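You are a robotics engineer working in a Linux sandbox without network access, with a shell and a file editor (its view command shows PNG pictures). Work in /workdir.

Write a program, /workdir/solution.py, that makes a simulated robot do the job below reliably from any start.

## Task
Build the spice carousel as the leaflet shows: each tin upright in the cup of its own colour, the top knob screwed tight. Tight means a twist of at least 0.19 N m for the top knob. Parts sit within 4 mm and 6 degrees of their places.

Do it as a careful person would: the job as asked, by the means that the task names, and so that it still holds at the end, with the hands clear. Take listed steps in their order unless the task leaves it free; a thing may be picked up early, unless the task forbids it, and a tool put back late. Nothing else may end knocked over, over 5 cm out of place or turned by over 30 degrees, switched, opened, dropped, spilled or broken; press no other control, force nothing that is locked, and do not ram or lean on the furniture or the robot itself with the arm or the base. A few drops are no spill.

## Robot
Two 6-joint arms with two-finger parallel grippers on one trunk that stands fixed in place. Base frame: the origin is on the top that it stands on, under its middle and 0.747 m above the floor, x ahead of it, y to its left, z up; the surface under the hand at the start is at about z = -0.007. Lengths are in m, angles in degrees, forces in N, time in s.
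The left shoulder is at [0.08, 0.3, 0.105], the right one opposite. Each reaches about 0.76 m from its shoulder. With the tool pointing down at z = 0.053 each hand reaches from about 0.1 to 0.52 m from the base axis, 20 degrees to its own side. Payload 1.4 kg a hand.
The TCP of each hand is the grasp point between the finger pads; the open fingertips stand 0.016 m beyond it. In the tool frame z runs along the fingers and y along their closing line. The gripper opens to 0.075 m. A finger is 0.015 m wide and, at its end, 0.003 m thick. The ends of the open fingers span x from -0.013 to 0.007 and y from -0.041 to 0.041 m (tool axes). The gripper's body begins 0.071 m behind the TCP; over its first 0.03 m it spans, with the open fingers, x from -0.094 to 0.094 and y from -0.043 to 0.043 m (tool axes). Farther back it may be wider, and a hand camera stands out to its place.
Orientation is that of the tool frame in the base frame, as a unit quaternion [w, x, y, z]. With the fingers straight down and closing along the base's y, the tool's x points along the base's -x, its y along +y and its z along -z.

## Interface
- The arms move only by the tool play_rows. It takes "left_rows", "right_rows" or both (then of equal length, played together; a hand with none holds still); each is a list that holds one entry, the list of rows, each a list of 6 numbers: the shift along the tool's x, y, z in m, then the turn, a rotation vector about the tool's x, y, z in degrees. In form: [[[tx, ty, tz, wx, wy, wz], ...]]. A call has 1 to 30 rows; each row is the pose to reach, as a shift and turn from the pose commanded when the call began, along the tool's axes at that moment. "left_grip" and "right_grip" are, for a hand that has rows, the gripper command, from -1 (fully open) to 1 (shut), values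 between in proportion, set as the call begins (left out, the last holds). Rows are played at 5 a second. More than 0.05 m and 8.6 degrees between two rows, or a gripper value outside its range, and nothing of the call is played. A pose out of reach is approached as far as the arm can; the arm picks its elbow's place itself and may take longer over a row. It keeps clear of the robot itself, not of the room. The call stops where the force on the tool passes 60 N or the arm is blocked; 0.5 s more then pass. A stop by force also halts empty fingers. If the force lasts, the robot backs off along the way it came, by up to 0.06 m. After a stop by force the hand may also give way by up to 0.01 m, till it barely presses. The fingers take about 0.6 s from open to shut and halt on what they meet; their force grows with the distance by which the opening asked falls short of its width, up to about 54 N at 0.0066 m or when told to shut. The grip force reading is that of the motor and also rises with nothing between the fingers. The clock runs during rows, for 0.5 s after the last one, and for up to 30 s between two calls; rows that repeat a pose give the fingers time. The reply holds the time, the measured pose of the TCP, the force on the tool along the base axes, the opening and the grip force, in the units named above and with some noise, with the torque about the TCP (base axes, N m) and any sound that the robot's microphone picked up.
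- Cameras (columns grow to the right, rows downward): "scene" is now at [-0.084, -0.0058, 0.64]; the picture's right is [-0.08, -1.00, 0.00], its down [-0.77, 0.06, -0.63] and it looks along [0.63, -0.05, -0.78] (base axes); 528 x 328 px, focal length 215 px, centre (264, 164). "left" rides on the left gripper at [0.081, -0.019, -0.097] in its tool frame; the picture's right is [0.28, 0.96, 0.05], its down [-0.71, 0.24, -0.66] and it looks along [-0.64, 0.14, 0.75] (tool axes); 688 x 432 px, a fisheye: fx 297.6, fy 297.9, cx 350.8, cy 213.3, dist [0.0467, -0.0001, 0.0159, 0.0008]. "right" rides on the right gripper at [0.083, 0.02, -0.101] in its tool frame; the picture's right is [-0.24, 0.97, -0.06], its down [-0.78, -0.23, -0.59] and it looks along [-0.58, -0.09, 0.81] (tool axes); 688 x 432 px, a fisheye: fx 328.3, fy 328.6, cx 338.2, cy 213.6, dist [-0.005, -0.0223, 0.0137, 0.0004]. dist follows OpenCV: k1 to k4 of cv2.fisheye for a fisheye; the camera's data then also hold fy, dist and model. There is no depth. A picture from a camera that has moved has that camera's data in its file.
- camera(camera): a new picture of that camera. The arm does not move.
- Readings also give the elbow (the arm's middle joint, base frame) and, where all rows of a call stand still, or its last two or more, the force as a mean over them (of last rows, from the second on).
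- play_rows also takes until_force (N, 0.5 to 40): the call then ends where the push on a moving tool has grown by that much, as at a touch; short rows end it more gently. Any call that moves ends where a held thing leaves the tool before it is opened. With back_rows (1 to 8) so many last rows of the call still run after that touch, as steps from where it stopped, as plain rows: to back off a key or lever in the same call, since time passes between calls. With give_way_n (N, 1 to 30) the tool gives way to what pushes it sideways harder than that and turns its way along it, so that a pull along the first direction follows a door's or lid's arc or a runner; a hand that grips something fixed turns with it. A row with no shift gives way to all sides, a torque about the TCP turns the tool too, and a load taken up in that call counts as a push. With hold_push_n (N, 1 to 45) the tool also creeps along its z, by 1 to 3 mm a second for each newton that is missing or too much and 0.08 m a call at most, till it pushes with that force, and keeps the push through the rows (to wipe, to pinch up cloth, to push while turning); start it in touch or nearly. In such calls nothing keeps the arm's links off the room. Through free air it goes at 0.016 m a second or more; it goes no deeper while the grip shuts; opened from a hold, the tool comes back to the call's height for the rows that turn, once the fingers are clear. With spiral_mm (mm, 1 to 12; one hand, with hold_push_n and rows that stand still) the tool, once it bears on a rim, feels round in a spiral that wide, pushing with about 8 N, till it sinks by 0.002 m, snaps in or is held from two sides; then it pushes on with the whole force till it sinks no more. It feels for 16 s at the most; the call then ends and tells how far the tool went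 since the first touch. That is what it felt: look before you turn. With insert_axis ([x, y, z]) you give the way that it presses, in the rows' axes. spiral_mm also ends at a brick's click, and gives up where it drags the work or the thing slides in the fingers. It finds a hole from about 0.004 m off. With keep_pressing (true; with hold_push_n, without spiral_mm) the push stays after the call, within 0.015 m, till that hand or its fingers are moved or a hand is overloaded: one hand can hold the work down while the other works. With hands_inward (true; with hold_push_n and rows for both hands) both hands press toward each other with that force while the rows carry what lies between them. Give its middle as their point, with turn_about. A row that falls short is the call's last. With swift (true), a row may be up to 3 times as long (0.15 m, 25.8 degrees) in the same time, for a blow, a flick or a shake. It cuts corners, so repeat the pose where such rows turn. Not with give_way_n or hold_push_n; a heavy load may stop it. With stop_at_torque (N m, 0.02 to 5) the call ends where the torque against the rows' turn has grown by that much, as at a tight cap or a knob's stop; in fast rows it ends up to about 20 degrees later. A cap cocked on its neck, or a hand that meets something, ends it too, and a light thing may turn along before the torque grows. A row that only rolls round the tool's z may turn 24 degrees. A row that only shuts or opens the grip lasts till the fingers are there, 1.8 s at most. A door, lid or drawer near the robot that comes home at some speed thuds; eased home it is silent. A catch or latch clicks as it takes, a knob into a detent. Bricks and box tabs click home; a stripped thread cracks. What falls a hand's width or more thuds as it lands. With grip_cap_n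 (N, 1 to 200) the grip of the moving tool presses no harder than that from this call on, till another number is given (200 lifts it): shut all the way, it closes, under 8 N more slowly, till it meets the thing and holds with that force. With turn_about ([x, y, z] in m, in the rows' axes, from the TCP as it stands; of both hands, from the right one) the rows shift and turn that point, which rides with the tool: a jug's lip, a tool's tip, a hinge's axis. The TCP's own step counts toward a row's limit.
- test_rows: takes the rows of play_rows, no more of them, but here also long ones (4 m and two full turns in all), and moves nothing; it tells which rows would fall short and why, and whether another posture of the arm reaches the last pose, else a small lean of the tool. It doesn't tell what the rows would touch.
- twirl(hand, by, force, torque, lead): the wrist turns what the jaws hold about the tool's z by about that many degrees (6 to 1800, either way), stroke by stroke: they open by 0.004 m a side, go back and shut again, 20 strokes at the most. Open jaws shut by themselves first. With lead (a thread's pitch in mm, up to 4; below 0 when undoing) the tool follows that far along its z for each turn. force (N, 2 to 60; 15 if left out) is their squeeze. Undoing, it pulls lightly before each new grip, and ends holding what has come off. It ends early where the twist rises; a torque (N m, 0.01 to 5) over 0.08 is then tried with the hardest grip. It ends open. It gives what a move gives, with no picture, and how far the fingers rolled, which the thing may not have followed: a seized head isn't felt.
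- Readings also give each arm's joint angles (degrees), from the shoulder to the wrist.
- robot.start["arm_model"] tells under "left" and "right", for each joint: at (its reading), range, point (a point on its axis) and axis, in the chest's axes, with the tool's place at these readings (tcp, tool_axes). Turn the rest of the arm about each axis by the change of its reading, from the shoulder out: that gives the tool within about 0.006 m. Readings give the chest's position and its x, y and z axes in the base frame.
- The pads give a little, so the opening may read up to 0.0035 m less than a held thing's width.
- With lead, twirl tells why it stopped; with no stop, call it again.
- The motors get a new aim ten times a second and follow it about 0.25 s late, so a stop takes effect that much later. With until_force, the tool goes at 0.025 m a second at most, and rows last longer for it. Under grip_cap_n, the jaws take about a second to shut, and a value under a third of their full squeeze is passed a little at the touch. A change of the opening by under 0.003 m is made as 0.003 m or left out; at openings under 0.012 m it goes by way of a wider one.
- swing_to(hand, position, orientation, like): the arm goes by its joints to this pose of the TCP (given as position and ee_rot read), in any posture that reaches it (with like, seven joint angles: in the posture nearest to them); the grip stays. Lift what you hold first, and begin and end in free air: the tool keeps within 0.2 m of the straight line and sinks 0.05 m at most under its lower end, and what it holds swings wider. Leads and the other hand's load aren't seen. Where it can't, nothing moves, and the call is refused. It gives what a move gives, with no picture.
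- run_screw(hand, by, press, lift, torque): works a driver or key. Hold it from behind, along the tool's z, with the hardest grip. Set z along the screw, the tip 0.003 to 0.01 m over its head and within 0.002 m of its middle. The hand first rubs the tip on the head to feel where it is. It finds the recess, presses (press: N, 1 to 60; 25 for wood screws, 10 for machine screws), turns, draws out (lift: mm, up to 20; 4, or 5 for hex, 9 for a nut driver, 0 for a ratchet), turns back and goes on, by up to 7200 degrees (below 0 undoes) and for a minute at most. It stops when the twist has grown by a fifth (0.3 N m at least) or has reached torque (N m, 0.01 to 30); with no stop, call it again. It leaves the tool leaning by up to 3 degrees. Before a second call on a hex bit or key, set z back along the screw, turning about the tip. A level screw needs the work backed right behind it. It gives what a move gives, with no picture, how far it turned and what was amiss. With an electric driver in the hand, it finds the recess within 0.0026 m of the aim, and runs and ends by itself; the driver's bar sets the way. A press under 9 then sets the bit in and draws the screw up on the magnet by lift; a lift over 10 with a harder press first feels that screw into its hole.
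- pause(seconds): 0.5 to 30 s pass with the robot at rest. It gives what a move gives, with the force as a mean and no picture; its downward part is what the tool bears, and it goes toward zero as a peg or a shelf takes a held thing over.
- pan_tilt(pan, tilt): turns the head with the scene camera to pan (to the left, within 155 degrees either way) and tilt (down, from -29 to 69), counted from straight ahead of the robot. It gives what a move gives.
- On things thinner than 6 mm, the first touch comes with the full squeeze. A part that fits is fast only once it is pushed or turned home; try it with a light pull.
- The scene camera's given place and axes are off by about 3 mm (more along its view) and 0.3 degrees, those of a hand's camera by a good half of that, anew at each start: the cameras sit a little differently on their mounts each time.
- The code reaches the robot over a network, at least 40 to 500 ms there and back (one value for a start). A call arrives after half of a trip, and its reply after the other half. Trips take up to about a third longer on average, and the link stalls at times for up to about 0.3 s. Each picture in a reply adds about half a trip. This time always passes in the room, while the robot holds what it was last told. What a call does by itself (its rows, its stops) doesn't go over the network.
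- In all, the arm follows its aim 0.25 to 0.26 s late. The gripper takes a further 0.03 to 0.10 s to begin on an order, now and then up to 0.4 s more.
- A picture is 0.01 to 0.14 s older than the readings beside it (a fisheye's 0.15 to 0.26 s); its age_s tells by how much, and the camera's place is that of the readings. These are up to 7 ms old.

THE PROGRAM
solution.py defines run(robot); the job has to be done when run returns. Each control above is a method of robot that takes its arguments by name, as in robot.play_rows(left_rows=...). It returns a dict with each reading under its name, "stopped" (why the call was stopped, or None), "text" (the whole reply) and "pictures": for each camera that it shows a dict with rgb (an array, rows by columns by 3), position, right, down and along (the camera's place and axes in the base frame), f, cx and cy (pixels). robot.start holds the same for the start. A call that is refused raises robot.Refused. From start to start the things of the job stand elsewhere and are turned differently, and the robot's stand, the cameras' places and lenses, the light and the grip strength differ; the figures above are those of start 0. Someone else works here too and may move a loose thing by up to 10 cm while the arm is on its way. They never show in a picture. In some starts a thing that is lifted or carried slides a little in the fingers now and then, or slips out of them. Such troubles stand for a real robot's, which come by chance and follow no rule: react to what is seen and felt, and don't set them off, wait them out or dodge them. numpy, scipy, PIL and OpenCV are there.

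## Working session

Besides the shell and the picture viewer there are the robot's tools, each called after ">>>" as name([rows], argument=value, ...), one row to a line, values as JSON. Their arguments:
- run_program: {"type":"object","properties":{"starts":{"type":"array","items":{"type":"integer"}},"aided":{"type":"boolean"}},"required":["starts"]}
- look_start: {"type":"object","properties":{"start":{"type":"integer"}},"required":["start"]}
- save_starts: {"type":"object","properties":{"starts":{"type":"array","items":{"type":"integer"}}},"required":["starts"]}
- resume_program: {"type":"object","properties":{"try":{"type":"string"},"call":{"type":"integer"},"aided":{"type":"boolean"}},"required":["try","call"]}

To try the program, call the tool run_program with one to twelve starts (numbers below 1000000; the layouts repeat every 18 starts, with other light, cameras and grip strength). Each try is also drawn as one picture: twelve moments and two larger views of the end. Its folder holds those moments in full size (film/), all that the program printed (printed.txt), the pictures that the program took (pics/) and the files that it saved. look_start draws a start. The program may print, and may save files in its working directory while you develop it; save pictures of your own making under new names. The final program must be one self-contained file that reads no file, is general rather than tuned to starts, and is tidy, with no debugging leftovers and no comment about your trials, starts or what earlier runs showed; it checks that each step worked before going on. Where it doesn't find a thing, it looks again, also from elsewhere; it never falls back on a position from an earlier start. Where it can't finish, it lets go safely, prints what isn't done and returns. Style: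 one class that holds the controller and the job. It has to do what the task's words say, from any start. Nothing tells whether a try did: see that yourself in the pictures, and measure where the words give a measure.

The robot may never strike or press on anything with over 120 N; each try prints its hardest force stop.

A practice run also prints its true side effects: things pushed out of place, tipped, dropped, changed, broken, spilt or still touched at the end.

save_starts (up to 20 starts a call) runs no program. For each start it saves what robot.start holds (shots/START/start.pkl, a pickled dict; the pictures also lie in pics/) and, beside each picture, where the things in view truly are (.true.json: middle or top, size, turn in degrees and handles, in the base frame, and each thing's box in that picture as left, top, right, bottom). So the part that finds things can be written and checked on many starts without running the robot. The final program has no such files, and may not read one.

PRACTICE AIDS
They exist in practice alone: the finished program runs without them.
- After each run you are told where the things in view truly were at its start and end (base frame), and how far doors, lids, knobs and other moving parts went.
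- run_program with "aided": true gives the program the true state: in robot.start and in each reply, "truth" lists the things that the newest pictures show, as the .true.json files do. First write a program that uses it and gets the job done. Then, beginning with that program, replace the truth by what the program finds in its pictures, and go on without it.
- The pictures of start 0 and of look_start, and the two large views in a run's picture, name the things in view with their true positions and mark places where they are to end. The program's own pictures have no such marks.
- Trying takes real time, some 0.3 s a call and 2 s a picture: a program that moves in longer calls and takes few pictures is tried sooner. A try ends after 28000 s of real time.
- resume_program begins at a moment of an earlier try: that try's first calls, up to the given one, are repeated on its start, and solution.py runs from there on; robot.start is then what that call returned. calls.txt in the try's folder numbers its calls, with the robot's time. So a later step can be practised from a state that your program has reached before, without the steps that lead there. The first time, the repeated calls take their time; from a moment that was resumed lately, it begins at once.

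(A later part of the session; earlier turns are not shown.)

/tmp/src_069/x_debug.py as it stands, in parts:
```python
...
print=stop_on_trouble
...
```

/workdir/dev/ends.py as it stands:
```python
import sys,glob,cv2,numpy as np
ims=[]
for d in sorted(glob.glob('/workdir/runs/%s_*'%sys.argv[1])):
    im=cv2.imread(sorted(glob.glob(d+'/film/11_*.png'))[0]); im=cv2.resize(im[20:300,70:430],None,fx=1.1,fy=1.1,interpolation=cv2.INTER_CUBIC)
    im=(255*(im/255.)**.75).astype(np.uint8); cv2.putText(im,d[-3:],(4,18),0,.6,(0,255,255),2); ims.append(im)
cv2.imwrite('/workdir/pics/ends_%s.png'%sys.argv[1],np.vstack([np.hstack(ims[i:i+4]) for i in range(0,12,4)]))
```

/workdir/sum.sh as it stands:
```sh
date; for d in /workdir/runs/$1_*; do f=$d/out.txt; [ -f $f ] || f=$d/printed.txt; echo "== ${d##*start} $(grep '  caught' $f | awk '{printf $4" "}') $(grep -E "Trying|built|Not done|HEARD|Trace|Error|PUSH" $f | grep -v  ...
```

```bash
cd /workdir; sh sum.sh 069; for d in runs/069_*; do echo $d; grep -E "audit|review|tipped" $d/out.txt | cut -c1-170; done
```

```text
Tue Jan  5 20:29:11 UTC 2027
== 360 True  1 the hand can't get to the ball race;1 the cumin is not where it was;1 BUILT 0.47 N m.;
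== 363 True  1 BUILT 0.39 N m.;
== 365 True  1 BUILT 0.43 N m.;
== 368 True  1 BUILT 0.39 N m.;
== 370 True  1 BUILT 0.39 N m.;
== 374 True  1 BUILT 0.55 N m.;
== 375 True  1 BUILT 0.42 N m.;
== 377 True  1 something has been moved;1 a pose was out of reach;1 BUILT 0.45 N m.;
runs/069_start360
 127  306  review ball race
 501  929   audit view left pap:0.78/1.2/0.7 tur:0.77/1.4/0.7 ore:0.71/0.8/0.2 cin:-1.00/0.5/0.2 pop:0.65/0.6/0.3 gar:0.76/0.7/0.4
 505  936   audit view left pap:0.75/1.2/0.9 tur:0.82/1.5/0.9 ore:0.89/0.8/0.6 cin:0.74/0.5/0.3 pop:0.82/0.6/0.2 gar:-1.00/0.7/0.5
 505  936  audit []
 911 1696  review knob
 923 1711   audit view left cum:-1.00/0.8/0.9 sum:0.73/0.4/0.7 pep:0.74/0.3/0.6 gin:0.73/1.0/0.6
 927 1716   audit view left cum:0.76/0.8/0.8 sum:-1.00/0.4/0.9 pep:0.72/0.3/0.7 gin:0.87/1.0/0.7
 927 1716  audit []
runs/069_start363
 419  859   audit view left pap:0.79/0.8/0.6 tur:0.77/1.0/0.4 ore:0.58/1.0/0.4 cin:0.69/1.0/0.4 pop:0.77/0.6/0.7 gar:0.77/0.7/0.1
 423  867   audit view left pap:0.76/0.8/0.5 tur:0.83/1.0/0.3 ore:0.73/1.0/0.3 cin:0.64/1.0/0.3 pop:0.73/0.6/0.6 gar:0.76/0.7/0.2
 423  867  audit []
 810 1593  review knob
 826 1626   audit view right cum:0.76/0.9/0.6 sum:0.60/0.8/0.9 pep:0.69/1.0/0.6 gin:0.76/0.9/0.7
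 826 1626  audit []
runs/069_start365
 380  745   audit view left pap:0.73/0.8/0.4 tur:0.75/1.2/0.5 ore:0.70/1.2/0.3 cin:0.72/1.0/0.6 pop:0.83/1.5/1.1 gar:0.74/1.4/0.4
 380  745  audit []
 725 1421  review knob
 740 1454   audit view left cum:-1.00/1.0/0.9 sum:0.70/1.2/1.0 pep:0.71/0.8/0.6 gin:0.72/0.9/0.1
 744 1458   audit view left cum:-1.00/1.0/1.1 sum:0.71/1.2/0.9 pep:0.69/0.8/0.6 gin:0.71/0.9/0.2
 751 1482   audit view right cum:0.79/1.0/0.7 sum:0.70/1.2/1.2 pep:0.75/0.8/0.7 gin:0.81/0.9/0.4
 751 1482  audit []
runs/069_start368
 383  630   audit view left pap:0.75/0.8/0.6 tur:0.74/0.6/0.5 ore:0.59/0.8/0.7 cin:0.78/1.2/1.1 pop:0.88/0.7/1.0 gar:0.75/1.1/0.5
 383  630  audit []
 747 1242  review knob
 759 1256   audit view left cum:0.52/0.4/0.4 sum:0.71/0.9/0.1 pep:0.75/1.2/1.0 gin:0.73/1.4/0.5
 763 1261   audit view left cum:0.81/0.4/0.5 sum:0.71/0.9/0.2 pep:0.74/1.2/0.9 gin:0.84/1.4/0.4
 763 1261  audit []
runs/069_start370
 431  846   audit view left pap:0.78/0.8/0.2 tur:0.79/0.7/0.4 ore:0.72/0.4/0.6 cin:0.69/0.5/0.4 pop:0.66/0.6/1.1 gar:0.70/1.0/0.7
 431  846  audit []
 785 1506  review knob
 800 1540   audit view left cum:0.60/1.3/1.0 sum:0.78/1.3/0.8 pep:0.68/0.8/0.5 gin:0.78/1.3/0.1
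 800 1540  audit []
runs/069_start374
 439  720   audit view left pap:0.63/1.0/0.6 tur:0.80/0.3/0.2 ore:0.72/1.0/0.6 cin:0.67/0.9/0.1 pop:0.71/0.7/0.4 gar:-1.00/0.7/0.2
 443  727   audit view left pap:0.75/1.0/0.5 tur:-1.00/0.3/0.3 ore:0.59/1.0/0.6 cin:0.74/1.0/0.1 pop:0.83/1.0/0.2 gar:0.83/0.7/0.2
 443  727  audit []
 779 1311  review knob
 791 1325   audit view left cum:0.74/0.8/0.4 sum:0.79/0.9/1.0 pep:0.70/1.5/2.1 gin:0.73/0.7/0.8
 791 1325  audit []
runs/069_start375
 398  814   audit view left pap:0.76/0.8/0.8 tur:0.83/0.4/0.7 ore:0.82/0.4/0.8 cin:0.77/1.0/0.8 pop:0.60/1.1/0.6 gar:0.68/2.1/0.2
 398  814  audit []
 775 1495  review knob
 787 1506   audit view left cum:0.85/1.1/1.0 sum:0.83/1.0/1.6 pep:0.78/1.2/1.4 gin:0.80/0.4/0.3
 787 1506  audit []
runs/069_start377
 433  779   audit view left pap:0.77/1.1/0.3 tur:0.77/1.1/0.5 ore:0.78/0.4/0.6 cin:0.72/1.3/0.8 pop:0.84/1.5/1.2 gar:0.68/1.7/0.9
 433  779  audit []
 863 1563  review knob
 878 1594   audit view right cum:0.83/1.2/0.7 sum:0.86/0.9/1.2 pep:0.72/0.6/0.9 gin:0.89/1.4/0.9
 878 1594  audit []
```

```bash
cd /workdir; cat src/[a-w]_*.py > solution.py; awk 'length>120' solution.py; python -m py_compile solution.py && cp solution.py /tmp/solution_070.py; wc -l solution.py; grep -nE "open\(|pickle|truth|debug|TODO|\bstart [0-9]" solution.py; sed -n 1,40p solution.py; sed -n 160,226p solution.py
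```

```text
2041 solution.py
"""Builds the spice carousel.

One Kalman filter holds the places of all parts, their common size and the errors of arms and
cameras. Every picture updates it by fitting the parts' outlines. All poses are 4 x 4 matrices in
the robot's base axes with z = 0 on the table. An "aim" is a pose of a hand, given as
(x, y, z, yaw, pitch, bank) of the point between its pads; pitch leans the fingers outward.
"""
import re
from types import SimpleNamespace

import cv2
import numpy as np
from numpy.linalg import inv, norm
from scipy import ndimage
from scipy.linalg import block_diag
from scipy.optimize import linear_sum_assignment
from scipy.spatial.transform import Rotation

MM = 0.001
DEG = np.pi / 180


def shift(offset):
    offset = np.asarray(offset, float)
    pose = np.tile(np.eye(4), offset.shape[:-1] + (1, 1))
    pose[..., :3, 3] = offset
    return pose


def turn(axis, angle):
    pose = np.tile(np.eye(4), np.shape(angle) + (1, 1))
    i, j = (axis + 1) % 3, (axis + 2) % 3
    pose[..., i, i] = pose[..., j, j] = np.cos(angle)
    pose[..., j, i] = np.sin(angle)
    pose[..., i, j] = -np.sin(angle)
    return pose


def nudge(step):
    """The pose of a shift and a rotation vector."""

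FINGER_BALLS = slice(100)
UPPER_ARM = np.array([(0, 0, z, radius) for z, radius in (
    (0, 47), (60, 42), (90, 36), (120, 36), (160, 36), (200, 36), (264, 56))]) * MM
FOREARM = np.array([(0.04, 0, 0.04, 0.055)] + [(x, 0, 0.06, 0.04) for x in np.linspace(0.08, 0.245, 5)])
WRIST = np.array([(0.005, 0, 0, 0.052), (0.074, 0, 0.01, 0.04), (0.03, 0, 0.05, 0.04), (0.074, 0, 0.07, 0.045)])
MAST = np.array([(-0.27 * z, 0, z, 0.04) for z in np.arange(0, 0.6, 0.04)])
# What the robot keeps its hands off: the mast, and the plates under the shoulders.
BODY = np.vstack([MAST[:10], (0, 0, 0, 0.06)] + [(0.06, y, 0.025, 0.047) for y in (-0.372, -0.228, 0.228, 0.372)])
# Foot of the mast, shoulders and their plates as upright cylinders (x, y, radius, height).
STAND = [(0, 0, 0.055, 0.1)] + [
    (0.06, side * y, radius, height) for side in (-1, 1)
    for y, radius, height in ((0.23, 0.05, 0.025), (0.3, 0.044, 0.11), (0.37, 0.05, 0.025))]

# ---------------------------------------------------------------- the parts

# Colours of the parts, in a white-balanced picture where the table has the brightness GROUND.
GROUND = 90
COLOURS = {
    "paprika": (178, 63, 47), "turmeric": (226, 189, 51), "oregano": (66, 127, 59), "cinnamon": (118, 79, 47),
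    "poppy": (57, 98, 177), "garlic": (229, 227, 225), "cumin": (223, 125, 46), "sumac": (105, 75, 156),
    "pepper": (38, 40, 35), "ginger": (226, 140, 173), "base": (27, 30, 29), "ball race": (133, 134, 128),
    "large turntable": (145, 110, 45), "small turntable": (145, 110, 45), "spacer": (95, 72, 49),
    "collar": (173, 149, 64), "knob": (80, 57, 33)}
# Each turntable's cups, anticlockwise from above, and the radius they stand on.
CUPS = {"large turntable": (("paprika", "turmeric", "oregano", "cinnamon", "poppy", "garlic"), 75),
        "small turntable": (("cumin", "sumac", "pepper", "ginger"), 51)}
DISC, CUP_HEIGHT = 6, 11.7
THREAD = 12  # length of the post's thin tip, which ends in a ledge
TINS = CUPS["large turntable"][0] + CUPS["small turntable"][0]


def cup_places(turntable):
    names, radius = CUPS[turntable]
    return dict(zip(names, ring(len(names)) * radius + [0, 0, DISC]))


def turntable_solids(name, radius, height):
    return [((0, 0), [(radius, 0), (radius, DISC)]), ((0, 0), [(14, DISC), (14, height), (5.3, height)])] + [
        (place[:2], [(25.55, DISC), (25.55, DISC + CUP_HEIGHT)]) for place in cup_places(name).values()]


# Each kind of part as turned solids: (axis, profile of (radius, height)), in mm at the nominal size.
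SOLIDS = {
    "base": [((0, 0), [(74.7, 0), (74.7, 12), (68, 13), (30, 17)]), ((0, 0), [(4.9, 18), (4.9, 192.5)]),
             ((0, 0), [(3.6, 192.5), (3.6, 204.5)])],
    "ball race": [((0, 0), [(23.8, 0), (23.8, 11.8), (5.2, 11.8)])],
    "large turntable": turntable_solids("large turntable", 103.8, 36),
    "spacer": [((0, 0), [(14.8, 0), (14.8, 55.6), (5.2, 55.6)])],
    "small turntable": turntable_solids("small turntable", 79.8, 56),
    "collar": [((0, 0), [(11.85, 0), (11.85, 11.7), (5.3, 11.7)])],
    "knob": [((0, 0), [(11.8, 0), (11.8, 18)]),
             ((0, 0), [(10, 11.2), (17.8, 17), (17.8, 28), (15.6, 31.8), (9, 33.3)])],
    "tin": [((0, 0), [(21.7, 0), (21.7, 33.6), (21.7, 54.5)])]}
TALL = {"tin": [90], "spacer": [90], "knob": [97, 69]}  # the kinds that can lie on their side, and their tilts then
# The parts that go on the post, and how high their feet come to lie (mm).
STACK = {"ball race": 18, "large turntable": 30, "spacer": 66, "small turntable": 122, "collar": 178, "knob": 192.5}
# The leaflet's order. Tins go in by opposite pairs, which keeps their turntable level.
ORDER = ("ball race", "large turntable", "paprika", "cinnamon", "turmeric", "poppy", "oregano", "garlic",
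         "spacer", "small turntable", "cumin", "pepper", "sumac", "ginger", "collar", "knob")
# How each kind is held: height of the pads and width there (mm), squeeze (N), pitches to place it with (degrees).
GRIPS = {
    "ball race": (13, 48, 50, (44, 38, 32)), "large turntable": (25, 28, 50, (46, 40, 34)),
    "spacer": (46, 30, 45, (46, 52, 42)), "small turntable": (42, 28, 50, (42, 48, 37)),
    "collar": (12.5, 24, 40, (34, 40, 29)), "knob": (21.5, 35, 50, (38, 44, 33)),
    "tin": (43, 43.4, 25, (12, 0, 22, 30, 38, 46))}
```

>>> run_program(starts=[400,401,402,403,404,405,406,407,408,409,410,411])

```text
start 400: the simulator could not run this start; take another

start 401: the simulator could not run this start; take another

start 402: the simulator could not run this start; take another

start 403: the simulator could not run this start; take another

start 404: the simulator could not run this start; take another

start 405: the simulator could not run this start; take another

start 406: the simulator could not run this start; take another

start 407: the simulator could not run this start; take another

start 408: the simulator could not run this start; take another

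start 409: the simulator could not run this start; take another

start 410: the simulator could not run this start; take another

start 411: the simulator could not run this start; take another
```

```bash
cd /workdir; df -h /workdir /tmp | cat; df -i /workdir | cat; du -sh runs shots pics /tmp 2>/dev/null; free -m; ps -u $(id -u) -o pid,etime,pcpu,pmem,cmd | head -20; ls runs | tail -5; cmp solution.py /tmp/solution_070.py && echo same
```

```text
Filesystem      Size  Used Avail Use% Mounted on
/dev/vda        252G   17G   65G  21% /
/dev/vda        252G   17G   65G  21% /
Filesystem       Inodes  IUsed    IFree IUse% Mounted on
/dev/vda       16777216 117231 16659985    1% /
15G	runs
251M	shots
6.9M	pics
286M	/tmp
               total        used        free      shared  buff/cache   available
Mem:            3984         399        3144          13         737        3585
Swap:              0           0           0
  PID     ELAPSED %CPU %MEM CMD
  450  1-10:02:00  0.0  0.1 bash /dev/fd/3
21361       00:00  0.0  0.0 bash /dev/fd/3
21362       00:00  0.0  0.0 bash /dev/fd/3
21371       00:00  0.0  0.0 ps -u 1000 -o pid,etime,pcpu,pmem,cmd
21372       00:00  0.0  0.0 head -20
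070_start407
070_start408
070_start409
070_start410
070_start411
same
```

```bash
cd /workdir; ls -la runs/070_start400 runs/070_start405 runs/070_start411; python -c "import solution; print(solution.run)"
```

```text
runs/070_start400:
total 180
drwxr-xr-x   4 agent agent   4096 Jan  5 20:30 .
drwxr-xr-x 246 agent agent  12288 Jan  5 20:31 ..
drwxr-xr-x   2 agent agent  36864 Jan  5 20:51 .link
drwxr-xr-x   2 agent agent  12288 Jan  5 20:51 pics
-rw-r--r--   1 agent agent    163 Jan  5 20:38 printed.txt
-rw-r--r--   1 agent agent 109106 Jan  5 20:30 solution.py

runs/070_start405:
total 180
drwxr-xr-x   4 agent agent   4096 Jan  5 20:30 .
drwxr-xr-x 246 agent agent  12288 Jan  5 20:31 ..
drwxr-xr-x   2 agent agent  36864 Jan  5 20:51 .link
drwxr-xr-x   2 agent agent  12288 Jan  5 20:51 pics
-rw-r--r--   1 agent agent    372 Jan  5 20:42 printed.txt
-rw-r--r--   1 agent agent 109106 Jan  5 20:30 solution.py

runs/070_start411:
total 180
drwxr-xr-x   4 agent agent   4096 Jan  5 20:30 .
drwxr-xr-x 246 agent agent  12288 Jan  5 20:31 ..
drwxr-xr-x   2 agent agent  36864 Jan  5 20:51 .link
drwxr-xr-x   2 agent agent  12288 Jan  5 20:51 pics
-rw-r--r--   1 agent agent    190 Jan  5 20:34 printed.txt
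-rw-r--r--   1 agent agent 109106 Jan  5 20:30 solution.py
<function run at 0x7f80374ae980>
```

```bash
cd /workdir; for d in runs/070_*; do echo "== $d pics $(ls $d/pics/*.png | wc -l) last $(ls -t $d/pics | head -1) $(stat -c %y $d/pics | cut -c12-19)"; cat $d/printed.txt; done
```

```text
== runs/070_start400 pics 149 last 000_left.json 20:51:40
Trying again: stopped in row 5 (right hand): the held thing left the tool; the commanded pose is now the measured one
Trying again: the paprika is not in the hand
== runs/070_start401 pics 153 last 000_left.json 20:48:34
Trying again: stopped in row 6 (right hand): the held thing left the tool; the commanded pose is now the measured one
Trying again: the ball race is not in the hand
Trying again: stopped in row 7 (right hand): the held thing left the tool; the commanded pose is now the measured one
Trying again: the turmeric is not in the hand
Trying again: stopped in row 8 (left hand): the held thing left the tool; the commanded pose is now the measured one
Trying again: the collar is not in the hand
== runs/070_start402 pics 147 last 000_left.json 20:51:27
== runs/070_start403 pics 146 last 000_left.json 20:51:43
== runs/070_start404 pics 147 last 000_left.json 20:51:46
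Trying again: the oregano is not where it was
Trying again: the hand can't get to the spacer
== runs/070_start405 pics 142 last 000_left.json 20:51:44
Trying again: stopped in row 6 (left hand): the held thing left the tool; the commanded pose is now the measured one
Trying again: the ball race is not in the hand
Trying again: the paprika is not where it was
Trying again: stopped in row 8 (left hand): the held thing left the tool; the commanded pose is now the measured one
Trying again: the oregano is not in the hand
== runs/070_start406 pics 142 last 000_left.json 20:51:35
Trying again: the paprika is not where it was
== runs/070_start407 pics 125 last 000_left.json 20:51:37
== runs/070_start408 pics 154 last 000_left.json 20:51:43
Trying again: stopped in row 5 (left hand): the held thing left the tool; the commanded pose is now the measured one
Trying again: the garlic is not in the hand
== runs/070_start409 pics 136 last 000_left.json 20:51:23
== runs/070_start410 pics 158 last 000_left.json 20:51:31
Trying again: stopped in row 6 (left hand): the held thing left the tool; the commanded pose is now the measured one
Trying again: the collar is not in the hand
Trying again: the poppy is not where it was
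== runs/070_start411 pics 131 last 000_left.json 20:51:29
Trying again: a pose was out of reach
Trying again: a pose was out of reach
Trying again: a pose was out of reach
Trying again: a pose was out of reach
Trying again: a pose was out of reach
```

>>> run_program(starts=[412,413,414,415,416,417,418,419,420,421,422,423])

```text
start 412: the program ran to its end; ended at 1517 s after 792 calls; force stops 0; side effects: none; picture: runs/071_start412/film.png
truly, at the start (base frame, m): carousel base middle [0.312, 0.181, 0.088], turned -97.0 degrees; ball race middle [0.196, 0.317, -0.004], turned -86.0 degrees; paprika tin middle [0.462, 0.045, 0.017], turned -177.0 degrees; turmeric tin middle [0.126, 0.01, 0.017], turned 33.0 degrees; oregano tin middle [0.477, 0.274, 0.017], turned -173.0 degrees; cinnamon tin middle [0.241, -0.005, 0.017], turned -6.0 degrees; poppy tin middle [0.225, -0.218, 0.017], turned -123.0 degrees; garlic tin middle [0.276, -0.12, 0.017], turned 118.0 degrees; large turntable middle [0.156, 0.5, 0.008], turned -89.0 degrees; cumin tin middle [0.37, -0.285, 0.017], turned -139.0 degrees; sumac tin middle [0.323, -0.017, 0.017], turned -150.0 degrees; pepper tin middle [0.46, 0.139, 0.017], turned -78.0 degrees; ginger tin middle [0.155, 0.148, 0.017], turned 132.0 degrees; small turntable middle [0.376, 0.41, 0.017], turned -91.0 degrees; spacer column middle [0.207, 0.068, 0.017], turned 132.0 degrees; brass collar middle [0.479, -0.011, -0.004], turned 17.0 degrees
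truly, at the end (base frame, m): paprika tin middle [0.249, 0.218, 0.051], turned -95.0 degrees; turmeric tin middle [0.249, 0.147, 0.051], turned 41.0 degrees; oregano tin middle [0.311, 0.111, 0.051], turned -177.0 degrees; poppy tin middle [0.372, 0.219, 0.051], turned -106.0 degrees; garlic tin middle [0.311, 0.254, 0.051], turned 175.0 degrees; large turntable middle [0.311, 0.182, 0.036], turned 120.0 degrees; cumin tin middle [0.303, 0.135, 0.139], turned -79.0 degrees; sumac tin middle [0.36, 0.174, 0.139], turned -114.0 degrees; pepper tin middle [0.32, 0.23, 0.139], turned -61.0 degrees; ginger tin middle [0.263, 0.191, 0.139], turned 145.0 degrees; small turntable middle [0.311, 0.182, 0.134], turned -145.0 degrees; brass collar middle [0.311, 0.182, 0.166], turned 94.0 degrees; top knob middle [0.311, 0.182, 0.191], turned -7.0 degrees
Trying again: something has been moved
Trying again: stopped in row 5 (left hand): the held thing left the tool; the commanded pose is now the measured one
Trying again: the paprika is not in the hand
Trying again: the small turntable is not where it was
The carousel is built. The knob was tightened with 0.41 N m.

start 413: the program ran to its end; ended at 1677 s after 922 calls; force stops 0; side effects: none; picture: runs/071_start413/film.png
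truly, at the start (base frame, m): carousel base middle [0.171, 0.121, 0.097], turned 161.0 degrees; ball race middle [0.462, 0.069, -0.002], turned 26.0 degrees; paprika tin middle [0.375, 0.071, 0.02], turned 31.0 degrees; turmeric tin middle [0.26, -0.33, 0.02], turned 138.0 degrees; oregano tin middle [0.048, -0.149, 0.02], turned -84.0 degrees; cinnamon tin middle [0.263, -0.017, 0.02], turned -5.0 degrees; poppy tin middle [0.507, -0.256, 0.02], turned -63.0 degrees; garlic tin middle [0.303, -0.12, 0.02], turned 85.0 degrees; large turntable middle [0.207, 0.509, 0.011], turned 65.0 degrees; cumin tin middle [0.399, -0.155, 0.02], turned -33.0 degrees; sumac tin middle [0.185, -0.257, 0.02], turned 143.0 degrees; pepper tin middle [0.374, -0.069, 0.02], turned -143.0 degrees; ginger tin middle [0.237, -0.104, 0.02], turned -108.0 degrees; small turntable middle [0.4, 0.24, 0.021], turned -108.0 degrees; spacer column middle [0.194, -0.02, 0.021], turned -120.0 degrees; brass collar middle [0.528, -0.125, -0.002], turned 36.0 degrees
truly, at the end (base frame, m): paprika tin middle [0.22, 0.062, 0.057], turned 41.0 degrees; oregano tin middle [0.196, 0.194, 0.057], turned -129.0 degrees; cinnamon tin middle [0.121, 0.178, 0.057], turned 35.0 degrees; poppy tin middle [0.095, 0.107, 0.057], turned 17.0 degrees; garlic tin middle [0.144, 0.048, 0.057], turned 105.0 degrees; large turntable middle [0.17, 0.12, 0.041], turned -79.0 degrees; cumin tin middle [0.134, 0.083, 0.151], turned 28.0 degrees; sumac tin middle [0.209, 0.085, 0.151], turned -177.0 degrees; pepper tin middle [0.206, 0.159, 0.151], turned -153.0 degrees; ginger tin middle [0.132, 0.158, 0.151], turned -108.0 degrees; small turntable middle [0.171, 0.121, 0.145], turned -179.0 degrees; brass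 collar middle [0.171, 0.121, 0.18], turned 76.0 degrees; top knob middle [0.17, 0.121, 0.206], turned 25.0 degrees
Trying again: the ball race is not in the hand
Trying again: stopped in row 7 (left hand): the held thing left the tool; the commanded pose is now the measured one
Trying again: the large turntable is not in the hand
Trying again: stopped in row 8 (left hand): the held thing left the tool; the commanded pose is now the measured one
Trying again: the oregano is not in the hand
The carousel is built. The knob was tightened with 0.39 N m.

start 414: the program ran to its end; ended at 1727 s after 922 calls; force stops 0; side effects: none; picture: runs/071_start414/film.png
truly, at the start (base frame, m): carousel base middle [0.385, 0.194, 0.095], turned -108.0 degrees; ball race middle [0.099, 0.143, -0.001], turned -8.0 degrees; paprika tin middle [0.22, -0.112, 0.021], turned 116.0 degrees; turmeric tin middle [0.138, 0.063, 0.021], turned 134.0 degrees; oregano tin middle [0.288, -0.291, 0.021], turned -60.0 degrees; cinnamon tin middle [0.465, 0.016, 0.021], turned 67.0 degrees; poppy tin middle [0.38, -0.016, 0.021], turned 176.0 degrees; garlic tin middle [0.333, -0.195, 0.021], turned 26.0 degrees; large turntable middle [0.411, 0.57, 0.011], turned 119.0 degrees; cumin tin middle [0.48, 0.106, 0.021], turned 108.0 degrees; sumac tin middle [0.459, -0.138, 0.021], turned -69.0 degrees; pepper tin middle [0.227, 0.146, 0.021], turned 146.0 degrees; ginger tin middle [0.325, 0.079, 0.021], turned 144.0 degrees; small turntable middle [0.478, 0.339, 0.021], turned -92.0 degrees; spacer column middle [0.295, -0.071, 0.021], turned 151.0 degrees; brass collar middle [0.346, -0.096, -0.001], turned 178.0 degrees
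truly, at the end (base frame, m): paprika tin middle [0.382, 0.269, 0.056], turned -174.0 degrees; turmeric tin middle [0.318, 0.23, 0.056], turned -96.0 degrees; oregano tin middle [0.32, 0.156, 0.056], turned -80.0 degrees; cinnamon tin middle [0.386, 0.121, 0.056], turned 108.0 degrees; garlic tin middle [0.447, 0.234, 0.056], turned 36.0 degrees; large turntable middle [0.383, 0.194, 0.041], turned 62.0 degrees; cumin tin middle [0.402, 0.148, 0.148], turned 99.0 degrees; sumac tin middle [0.43, 0.214, 0.148], turned 0.0 degrees; pepper tin middle [0.363, 0.241, 0.148], turned -153.0 degrees; ginger tin middle [0.336, 0.174, 0.148], turned -66.0 degrees; small turntable middle [0.383, 0.194, 0.142], turned -112.0 degrees; spacer column middle [0.383, 0.194, 0.087], turned 164.0 degrees; brass collar middle [0.383, 0.195, 0.176], turned -163.0 degrees; top knob middle [0.383, 0.195, 0.202], turned -179.0 degrees
Trying again: a pose was out of reach
The carousel is built. The knob was tightened with 0.39 N m.

start 415: the program ran to its end; ended at 1692 s after 875 calls; force stops 0; side effects: none; picture: runs/071_start415/film.png
truly, at the start (base frame, m): carousel base middle [0.284, 0.168, 0.097], turned -93.0 degrees; ball race middle [0.469, 0.22, -0.003], turned -26.0 degrees; paprika tin middle [0.433, -0.02, 0.019], turned -55.0 degrees; turmeric tin middle [0.255, -0.047, 0.019], turned -97.0 degrees; oregano tin middle [0.493, -0.056, 0.019], turned -48.0 degrees; cinnamon tin middle [0.393, -0.103, 0.019], turned -137.0 degrees; poppy tin middle [0.29, -0.247, 0.019], turned -95.0 degrees; garlic tin middle [0.152, 0.215, 0.019], turned -1.0 degrees; large turntable middle [0.161, 0.553, 0.009], turned -177.0 degrees; cumin tin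 middle [0.534, -0.263, 0.019], turned 16.0 degrees; sumac tin middle [0.31, -0.38, 0.019], turned -111.0 degrees; pepper tin middle [0.488, 0.082, 0.019], turned -127.0 degrees; ginger tin middle [0.136, 0.128, 0.019], turned 92.0 degrees; small turntable middle [0.431, 0.358, 0.02], turned -107.0 degrees; spacer column middle [0.203, -0.146, 0.02], turned 117.0 degrees; brass collar middle [0.364, 0.036, -0.003], turned -143.0 degrees
truly, at the end (base frame, m): paprika tin middle [0.254, 0.241, 0.057], turned -18.0 degrees; turmeric tin middle [0.2, 0.184, 0.057], turned -69.0 degrees; oregano tin middle [0.221, 0.109, 0.057], turned 39.0 degrees; cinnamon tin middle [0.295, 0.089, 0.057], turned -139.0 degrees; garlic tin middle [0.33, 0.22, 0.057], turned 18.0 degrees; large turntable middle [0.275, 0.165, 0.041], turned 75.0 degrees; cumin tin middle [0.27, 0.112, 0.153], turned 83.0 degrees; sumac tin middle [0.329, 0.159, 0.153], turned -3.0 degrees; pepper tin middle [0.281, 0.218, 0.153], turned 170.0 degrees; ginger tin middle [0.223, 0.17, 0.153], turned 100.0 degrees; small turntable middle [0.276, 0.165, 0.147], turned -141.0 degrees; brass collar middle [0.276, 0.165, 0.183], turned 125.0 degrees; top knob middle [0.275, 0.165, 0.21], turned -135.0 degrees
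Trying again: the sumac is not where it was
The carousel is built. The knob was tightened with 0.51 N m.

start 416: the program ran to its end; ended at 1621 s after 883 calls; force stops 0; side effects: none; picture: runs/071_start416/film.png
truly, at the start (base frame, m): carousel base middle [0.326, 0.165, 0.096], turned -75.0 degrees; paprika tin middle [0.389, -0.085, 0.02], turned 47.0 degrees; turmeric tin middle [0.396, 0.051, 0.02], turned 82.0 degrees; oregano tin middle [0.313, 0.002, 0.02], turned 18.0 degrees; cinnamon tin middle [0.306, -0.358, 0.02], turned -129.0 degrees; poppy tin middle [0.222, -0.049, 0.02], turned -39.0 degrees; garlic tin middle [0.555, -0.15, 0.02], turned 161.0 degrees; large turntable middle [0.303, 0.607, 0.011], turned -172.0 degrees; cumin tin middle [0.111, 0.01, 0.02], turned -36.0 degrees; sumac tin middle [0.25, -0.117, 0.02], turned 59.0 degrees; pepper tin middle [0.11, -0.151, 0.02], turned 19.0 degrees; ginger tin middle [0.474, -0.262, 0.02], turned -118.0 degrees; small turntable middle [0.405, 0.362, 0.021], turned -77.0 degrees; spacer column middle [0.457, -0.192, 0.021], turned -61.0 degrees; brass collar middle [0.464, -0.07, -0.001], turned -91.0 degrees; top knob middle [0.356, -0.169, 0.01], turned -63.0 degrees
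truly, at the end (base frame, m): paprika tin middle [0.253, 0.204, 0.057], turned 144.0 degrees; turmeric tin middle [0.254, 0.128, 0.057], turned 57.0 degrees; oregano tin middle [0.321, 0.09, 0.057], turned 65.0 degrees; poppy tin middle [0.384, 0.205, 0.057], turned -22.0 degrees; garlic tin middle [0.319, 0.242, 0.057], turned -133.0 degrees; large turntable middle [0.32, 0.166, 0.041], turned 121.0 degrees; cumin tin middle [0.343, 0.119, 0.15], turned 42.0 degrees; sumac tin middle [0.367, 0.189, 0.15], turned 155.0 degrees; pepper tin middle [0.297, 0.213, 0.15], turned 75.0 degrees; ginger tin middle [0.274, 0.144, 0.15], turned -91.0 degrees; small turntable middle [0.32, 0.166, 0.144], turned -109.0 degrees; brass collar middle [0.32, 0.166, 0.179], turned -65.0 degrees; top knob middle [0.32, 0.166, 0.205], turned 81.0 degrees
Trying again: no hand can reach the ball race
Trying again: no hand can reach the ball race
Trying again: no hand can reach the ball race
Trying again: no hand can reach the ball race
Trying again: a pose was out of reach
Trying again: the turmeric is not where it was
The carousel is built. The knob was tightened with 0.53 N m.

start 417: the program ran to its end; ended at 1601 s after 833 calls; force stops 0; side effects: none; picture: runs/071_start417/film.png
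truly, at the start (base frame, m): carousel base middle [0.227, 0.171, 0.093], turned -30.0 degrees; ball race middle [0.359, 0.007, 0.002], turned -15.0 degrees; paprika tin middle [0.532, -0.203, 0.022], turned -21.0 degrees; turmeric tin middle [0.489, -0.279, 0.022], turned -132.0 degrees; oregano tin middle [0.367, 0.067, 0.022], turned -75.0 degrees; cinnamon tin middle [0.455, 0.003, 0.022], turned 67.0 degrees; poppy tin middle [0.4, -0.175, 0.022], turned 127.0 degrees; garlic tin middle [0.164, -0.453, 0.022], turned -42.0 degrees; large turntable middle [0.274, 0.438, 0.013], turned -114.0 degrees; cumin tin middle [0.366, -0.281, 0.022], turned 57.0 degrees; sumac tin middle [0.144, 0.011, 0.022], turned 52.0 degrees; pepper tin middle [0.208, -0.253, 0.022], turned 95.0 degrees; ginger tin middle [0.434, -0.108, 0.022], turned -7.0 degrees; small turntable middle [0.417, 0.222, 0.023], turned -84.0 degrees; spacer column middle [0.486, -0.099, 0.023], turned -87.0 degrees; brass collar middle [0.21, -0.168, 0.002], turned 163.0 degrees
truly, at the end (base frame, m): paprika tin middle [0.157, 0.199, 0.056], turned 41.0 degrees; turmeric tin middle [0.165, 0.13, 0.056], turned -78.0 degrees; oregano tin middle [0.231, 0.101, 0.056], turned -31.0 degrees; garlic tin middle [0.213, 0.242, 0.056], turned 102.0 degrees; large turntable middle [0.222, 0.172, 0.042], turned 128.0 degrees; cumin tin middle [0.244, 0.13, 0.144], turned 152.0 degrees; sumac tin middle [0.265, 0.196, 0.144], turned 147.0 degrees; pepper tin middle [0.199, 0.217, 0.144], turned 120.0 degrees; ginger tin middle [0.18, 0.151, 0.144], turned -2.0 degrees; small turntable middle [0.222, 0.173, 0.139], turned -108.0 degrees; brass collar middle [0.222, 0.173, 0.171], turned 129.0 degrees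; top knob middle [0.222, 0.173, 0.195], turned 120.0 degrees
Trying again: the cinnamon is not where it was
The carousel is built. The knob was tightened with 0.65 N m.

start 418: the program ran to its end; ended at 2058 s after 985 calls; force stops 0; side effects: none; picture: runs/071_start418/film.png
truly, at the start (base frame, m): carousel base middle [0.305, 0.115, 0.096], turned -90.0 degrees; ball race middle [0.191, 0.282, 0.004], turned 55.0 degrees; paprika tin middle [0.201, -0.359, 0.024], turned 139.0 degrees; turmeric tin middle [0.424, -0.133, 0.024], turned -13.0 degrees; oregano tin middle [0.149, 0.005, 0.024], turned -15.0 degrees; cinnamon tin middle [0.326, -0.005, 0.024], turned 77.0 degrees; poppy tin middle [0.339, -0.239, 0.024], turned 109.0 degrees; garlic tin middle [0.426, 0.013, 0.024], turned 44.0 degrees; large turntable middle [0.241, 0.54, 0.015], turned 79.0 degrees; cumin tin middle [0.471, -0.199, 0.024], turned -45.0 degrees; sumac tin middle [0.18, 0.1, 0.024], turned 63.0 degrees; pepper tin middle [0.489, -0.055, 0.024], turned -10.0 degrees; ginger tin middle [0.25, -0.067, 0.024], turned -168.0 degrees; small turntable middle [0.425, 0.281, 0.025], turned -77.0 degrees; spacer column middle [0.237, -0.179, 0.025], turned 25.0 degrees; brass collar middle [0.429, 0.158, 0.004], turned -48.0 degrees
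truly, at the end (base frame, m): paprika tin middle [0.369, 0.147, 0.059], turned -150.0 degrees; turmeric tin middle [0.31, 0.186, 0.059], turned -23.0 degrees; oregano tin middle [0.246, 0.155, 0.059], turned -34.0 degrees; cinnamon tin middle [0.242, 0.083, 0.059], turned 77.0 degrees; poppy tin middle [0.301, 0.044, 0.059], turned -169.0 degrees; large turntable middle [0.305, 0.115, 0.044], turned -3.0 degrees; cumin tin middle [0.319, 0.068, 0.146], turned 25.0 degrees; sumac tin middle [0.351, 0.13, 0.146], turned 143.0 degrees; pepper tin middle [0.291, 0.161, 0.146], turned -8.0 degrees; ginger tin middle [0.258, 0.101, 0.146], turned -98.0 degrees; small turntable middle [0.305, 0.116, 0.141], turned -118.0 degrees; brass collar middle [0.306, 0.115, 0.174], turned 160.0 degrees; top knob middle [0.306, 0.115, 0.198], turned -7.0 degrees
Trying again: stopped in row 1 (right hand): the held thing left the tool; the commanded pose is now the measured one
Trying again: the paprika is not in the hand
Trying again: stopped in row 8 (right hand): the held thing left the tool; the commanded pose is now the measured one
Trying again: the paprika is not in the hand
Trying again: stopped in row 21 (right hand): the held thing left the tool; the commanded pose is now the measured one
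Trying again: the paprika is not in the hand
Trying again: the poppy is not where it was
The carousel is built. The knob was tightened with 0.45 N m.

start 419: the program ran to its end; ended at 1427 s after 754 calls; force stops 0; side effects: none; picture: runs/071_start419/film.png
truly, at the start (base frame, m): carousel base middle [0.177, 0.093, 0.095], turned 135.0 degrees; ball race middle [0.482, 0.056, 0.0], turned -156.0 degrees; paprika tin middle [0.38, -0.253, 0.021], turned 10.0 degrees; turmeric tin middle [0.182, -0.471, 0.021], turned -47.0 degrees; oregano tin middle [0.37, -0.163, 0.021], turned 121.0 degrees; cinnamon tin middle [0.291, -0.15, 0.021], turned -83.0 degrees; poppy tin middle [0.276, -0.223, 0.021], turned 53.0 degrees; garlic tin middle [0.176, -0.075, 0.021], turned 95.0 degrees; large turntable middle [0.362, 0.428, 0.012], turned -166.0 degrees; cumin tin middle [0.549, -0.266, 0.021], turned 136.0 degrees; sumac tin middle [0.416, -0.395, 0.021], turned -142.0 degrees; pepper tin middle [0.467, -0.116, 0.021], turned 129.0 degrees; ginger tin middle [0.159, -0.23, 0.021], turned 25.0 degrees; small turntable middle [0.438, 0.183, 0.022], turned -98.0 degrees; spacer column middle [0.322, -0.09, 0.022], turned 92.0 degrees; brass collar middle [0.312, -0.002, 0.0], turned 18.0 degrees
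truly, at the end (base frame, m): paprika tin middle [0.108, 0.068, 0.057], turned 99.0 degrees; turmeric tin middle [0.163, 0.02, 0.057], turned -7.0 degrees; cinnamon tin middle [0.247, 0.117, 0.057], turned -65.0 degrees; poppy tin middle [0.192, 0.166, 0.057], turned 143.0 degrees; garlic tin middle [0.121, 0.143, 0.057], turned 85.0 degrees; large turntable middle [0.178, 0.093, 0.041], turned 169.0 degrees; cumin tin middle [0.158, 0.046, 0.148], turned -134.0 degrees; sumac tin middle [0.224, 0.074, 0.148], turned -12.0 degrees; pepper tin middle [0.197, 0.141, 0.148], turned 179.0 degrees; ginger tin middle [0.131, 0.113, 0.148], turned 75.0 degrees; small turntable middle [0.178, 0.093, 0.143], turned -158.0 degrees; brass collar middle [0.178, 0.093, 0.176], turned 47.0 degrees; top knob middle [0.178, 0.093, 0.202], turned 53.0 degrees
The carousel is built. The knob was tightened with 0.50 N m.

start 420: the program ran to its end; ended at 1392 s after 735 calls; force stops 0; side effects: none; picture: runs/071_start420/film.png
truly, at the start (base frame, m): carousel base middle [0.288, 0.184, 0.099], turned -54.0 degrees; ball race middle [0.509, 0.23, 0.004], turned 105.0 degrees; paprika tin middle [0.44, 0.18, 0.026], turned -72.0 degrees; turmeric tin middle [0.518, -0.018, 0.026], turned 52.0 degrees; oregano tin middle [0.324, -0.085, 0.026], turned -132.0 degrees; cinnamon tin middle [0.268, 0.011, 0.026], turned -3.0 degrees; poppy tin middle [0.482, 0.069, 0.026], turned 174.0 degrees; garlic tin middle [0.582, -0.039, 0.026], turned 136.0 degrees; large turntable middle [0.162, 0.509, 0.016], turned -120.0 degrees; cumin tin middle [0.113, 0.184, 0.026], turned -49.0 degrees; sumac tin middle [0.437, 0.267, 0.026], turned -26.0 degrees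; pepper tin middle [0.176, -0.102, 0.026], turned -10.0 degrees; ginger tin middle [0.321, -0.175, 0.026], turned 78.0 degrees; small turntable middle [0.422, 0.445, 0.026], turned 2.0 degrees; spacer column middle [0.398, -0.081, 0.026], turned 46.0 degrees; brass collar middle [0.34, 0.017, 0.004], turned 159.0 degrees
truly, at the end (base frame, m): paprika tin middle [0.253, 0.12, 0.061], turned -92.0 degrees; turmeric tin middle [0.327, 0.121, 0.061], turned 122.0 degrees; cinnamon tin middle [0.323, 0.249, 0.061], turned 46.0 degrees; poppy tin middle [0.248, 0.247, 0.061], turned 165.0 degrees; garlic tin middle [0.215, 0.182, 0.061], turned -164.0 degrees; large turntable middle [0.288, 0.184, 0.046], turned -148.0 degrees; cumin tin middle [0.338, 0.181, 0.152], turned -30.0 degrees; sumac tin middle [0.291, 0.235, 0.152], turned -57.0 degrees; pepper tin middle [0.238, 0.188, 0.152], turned 28.0 degrees; ginger tin middle [0.284, 0.134, 0.152], turned 128.0 degrees; small turntable middle [0.288, 0.184, 0.146], turned -49.0 degrees; brass collar middle [0.288, 0.184, 0.18], turned 138.0 degrees; top knob middle [0.288, 0.184, 0.205], turned 64.0 degrees
The carousel is built. The knob was tightened with 0.40 N m.

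start 421: the program ran to its end; ended at 1634 s after 867 calls; force stops 0; side effects: none; picture: runs/071_start421/film.png
truly, at the start (base frame, m): carousel base middle [0.234, 0.164, 0.108], turned 4.0 degrees; ball race middle [0.458, 0.27, 0.006], turned -95.0 degrees; paprika tin middle [0.264, -0.043, 0.029], turned 151.0 degrees; turmeric tin middle [0.504, -0.093, 0.029], turned -115.0 degrees; oregano tin middle [0.207, -0.15, 0.029], turned 58.0 degrees; cinnamon tin middle [0.378, 0.232, 0.029], turned 27.0 degrees; poppy tin middle [0.342, -0.023, 0.029], turned -151.0 degrees; garlic tin middle [0.453, 0.066, 0.029], turned 102.0 degrees; large turntable middle [0.231, 0.672, 0.019], turned -150.0 degrees; cumin tin middle [0.161, -0.026, 0.029], turned 96.0 degrees; sumac tin middle [0.418, -0.151, 0.029], turned 73.0 degrees; pepper tin middle [0.278, 0.346, 0.029], turned 165.0 degrees; ginger tin middle [0.319, 0.074, 0.029], turned -36.0 degrees; small turntable middle [0.398, 0.42, 0.029], turned -89.0 degrees; spacer column middle [0.289, -0.152, 0.029], turned -49.0 degrees; brass collar middle [0.355, 0.185, 0.006], turned 77.0 degrees
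truly, at the end (base frame, m): paprika tin middle [0.207, 0.244, 0.067], turned -156.0 degrees; turmeric tin middle [0.147, 0.193, 0.067], turned -53.0 degrees; oregano tin middle [0.16, 0.115, 0.067], turned 80.0 degrees; cinnamon tin middle [0.235, 0.087, 0.067], turned 27.0 degrees; garlic tin middle [0.281, 0.217, 0.067], turned 134.0 degrees; large turntable middle [0.221, 0.166, 0.051], turned 70.0 degrees; cumin tin middle [0.235, 0.114, 0.165], turned 112.0 degrees; sumac tin middle [0.275, 0.179, 0.165], turned 138.0 degrees; pepper tin middle [0.209, 0.219, 0.165], turned 150.0 degrees; ginger tin middle [0.169, 0.154, 0.165], turned 45.0 degrees; small turntable middle [0.222, 0.166, 0.159], turned -121.0 degrees; brass collar middle [0.222, 0.166, 0.195], turned -166.0 degrees; top knob middle [0.221, 0.166, 0.222], turned -62.0 degrees
Trying again: stopped in row 7 (left hand): the held thing left the tool; the commanded pose is now the measured one
Trying again: the cinnamon is not in the hand
The carousel is built. The knob was tightened with 0.46 N m.

start 422: the program ran to its end; ended at 1445 s after 817 calls; force stops 0; side effects: none; picture: runs/071_start422/film.png
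truly, at the start (base frame, m): carousel base middle [0.324, 0.216, 0.104], turned -14.0 degrees; ball race middle [0.452, 0.187, 0.005], turned -53.0 degrees; paprika tin middle [0.448, -0.036, 0.027], turned 76.0 degrees; turmeric tin middle [0.009, -0.163, 0.027], turned -147.0 degrees; oregano tin middle [0.178, 0.277, 0.027], turned -79.0 degrees; cinnamon tin middle [0.164, 0.106, 0.027], turned -5.0 degrees; poppy tin middle [0.267, -0.114, 0.027], turned -137.0 degrees; garlic tin middle [0.456, -0.128, 0.027], turned 47.0 degrees; large turntable middle [0.201, 0.583, 0.017], turned -72.0 degrees; cumin tin middle [0.347, 0.036, 0.027], turned 137.0 degrees; sumac tin middle [0.191, -0.047, 0.027], turned 155.0 degrees; pepper tin middle [0.307, 0.357, 0.027], turned -96.0 degrees; ginger tin middle [0.532, -0.073, 0.027], turned -14.0 degrees; small turntable middle [0.453, 0.404, 0.027], turned -75.0 degrees; spacer column middle [0.356, -0.099, 0.027], turned 141.0 degrees; brass collar middle [0.45, 0.276, 0.005], turned 64.0 degrees
truly, at the end (base frame, m): paprika tin middle [0.284, 0.146, 0.064], turned 93.0 degrees; turmeric tin middle [0.359, 0.151, 0.064], turned -122.0 degrees; poppy tin middle [0.275, 0.278, 0.064], turned -62.0 degrees; garlic tin middle [0.241, 0.21, 0.064], turned 22.0 degrees; large turntable middle [0.318, 0.214, 0.048], turned -147.0 degrees; cumin tin middle [0.36, 0.185, 0.158], turned 163.0 degrees; sumac tin middle [0.347, 0.257, 0.158], turned -100.0 degrees; pepper tin middle [0.276, 0.244, 0.158], turned -80.0 degrees; ginger tin middle [0.289, 0.172, 0.158], turned 21.0 degrees; small turntable middle [0.318, 0.214, 0.152], turned -80.0 degrees; brass collar middle [0.318, 0.214, 0.187], turned 122.0 degrees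; top knob middle [0.318, 0.214, 0.214], turned -29.0 degrees
The carousel is built. The knob was tightened with 0.42 N m.

start 423: the program ran to its end; ended at 1407 s after 838 calls; force stops 0; side effects: none; picture: runs/071_start423/film.png
truly, at the start (base frame, m): carousel base middle [0.263, 0.21, 0.107], turned -92.0 degrees; ball race middle [0.284, 0.365, 0.006], turned 13.0 degrees; paprika tin middle [0.167, -0.029, 0.029], turned 122.0 degrees; turmeric tin middle [0.289, 0.044, 0.029], turned -49.0 degrees; oregano tin middle [0.473, 0.029, 0.029], turned -122.0 degrees; cinnamon tin middle [0.473, 0.207, 0.029], turned 147.0 degrees; poppy tin middle [0.477, -0.092, 0.029], turned -96.0 degrees; garlic tin middle [0.432, -0.25, 0.029], turned -85.0 degrees; large turntable middle [0.488, 0.615, 0.019], turned -108.0 degrees; cumin tin middle [0.31, -0.202, 0.029], turned 129.0 degrees; sumac tin middle [0.407, 0.036, 0.029], turned 108.0 degrees; pepper tin middle [0.301, -0.102, 0.029], turned -52.0 degrees; ginger tin middle [0.377, -0.09, 0.029], turned -78.0 degrees; small turntable middle [0.45, 0.35, 0.029], turned -92.0 degrees; spacer column middle [0.28, -0.032, 0.029], turned 68.0 degrees; brass collar middle [0.542, -0.029, 0.006], turned 103.0 degrees
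truly, at the end (base frame, m): paprika tin middle [0.181, 0.225, 0.066], turned -155.0 degrees; turmeric tin middle [0.207, 0.152, 0.066], turned -34.0 degrees; oregano tin middle [0.284, 0.138, 0.066], turned -127.0 degrees; garlic tin middle [0.231, 0.286, 0.066], turned -40.0 degrees; large turntable middle [0.257, 0.211, 0.05], turned 140.0 degrees; cumin tin middle [0.275, 0.16, 0.162], turned 133.0 degrees; sumac tin middle [0.308, 0.227, 0.162], turned 143.0 degrees; pepper tin middle [0.242, 0.262, 0.162], turned -27.0 degrees; ginger tin middle [0.207, 0.194, 0.162], turned -33.0 degrees; small turntable middle [0.258, 0.211, 0.156], turned -117.0 degrees; brass collar middle [0.257, 0.211, 0.192], turned 138.0 degrees; top knob middle [0.257, 0.211, 0.219], turned -155.0 degrees
The carousel is built. The knob was tightened with 0.49 N m.
```

```bash
cd /workdir; python dev/ends.py 071; cmp solution.py runs/071_start412/solution.py && echo same
```

```text
same
```

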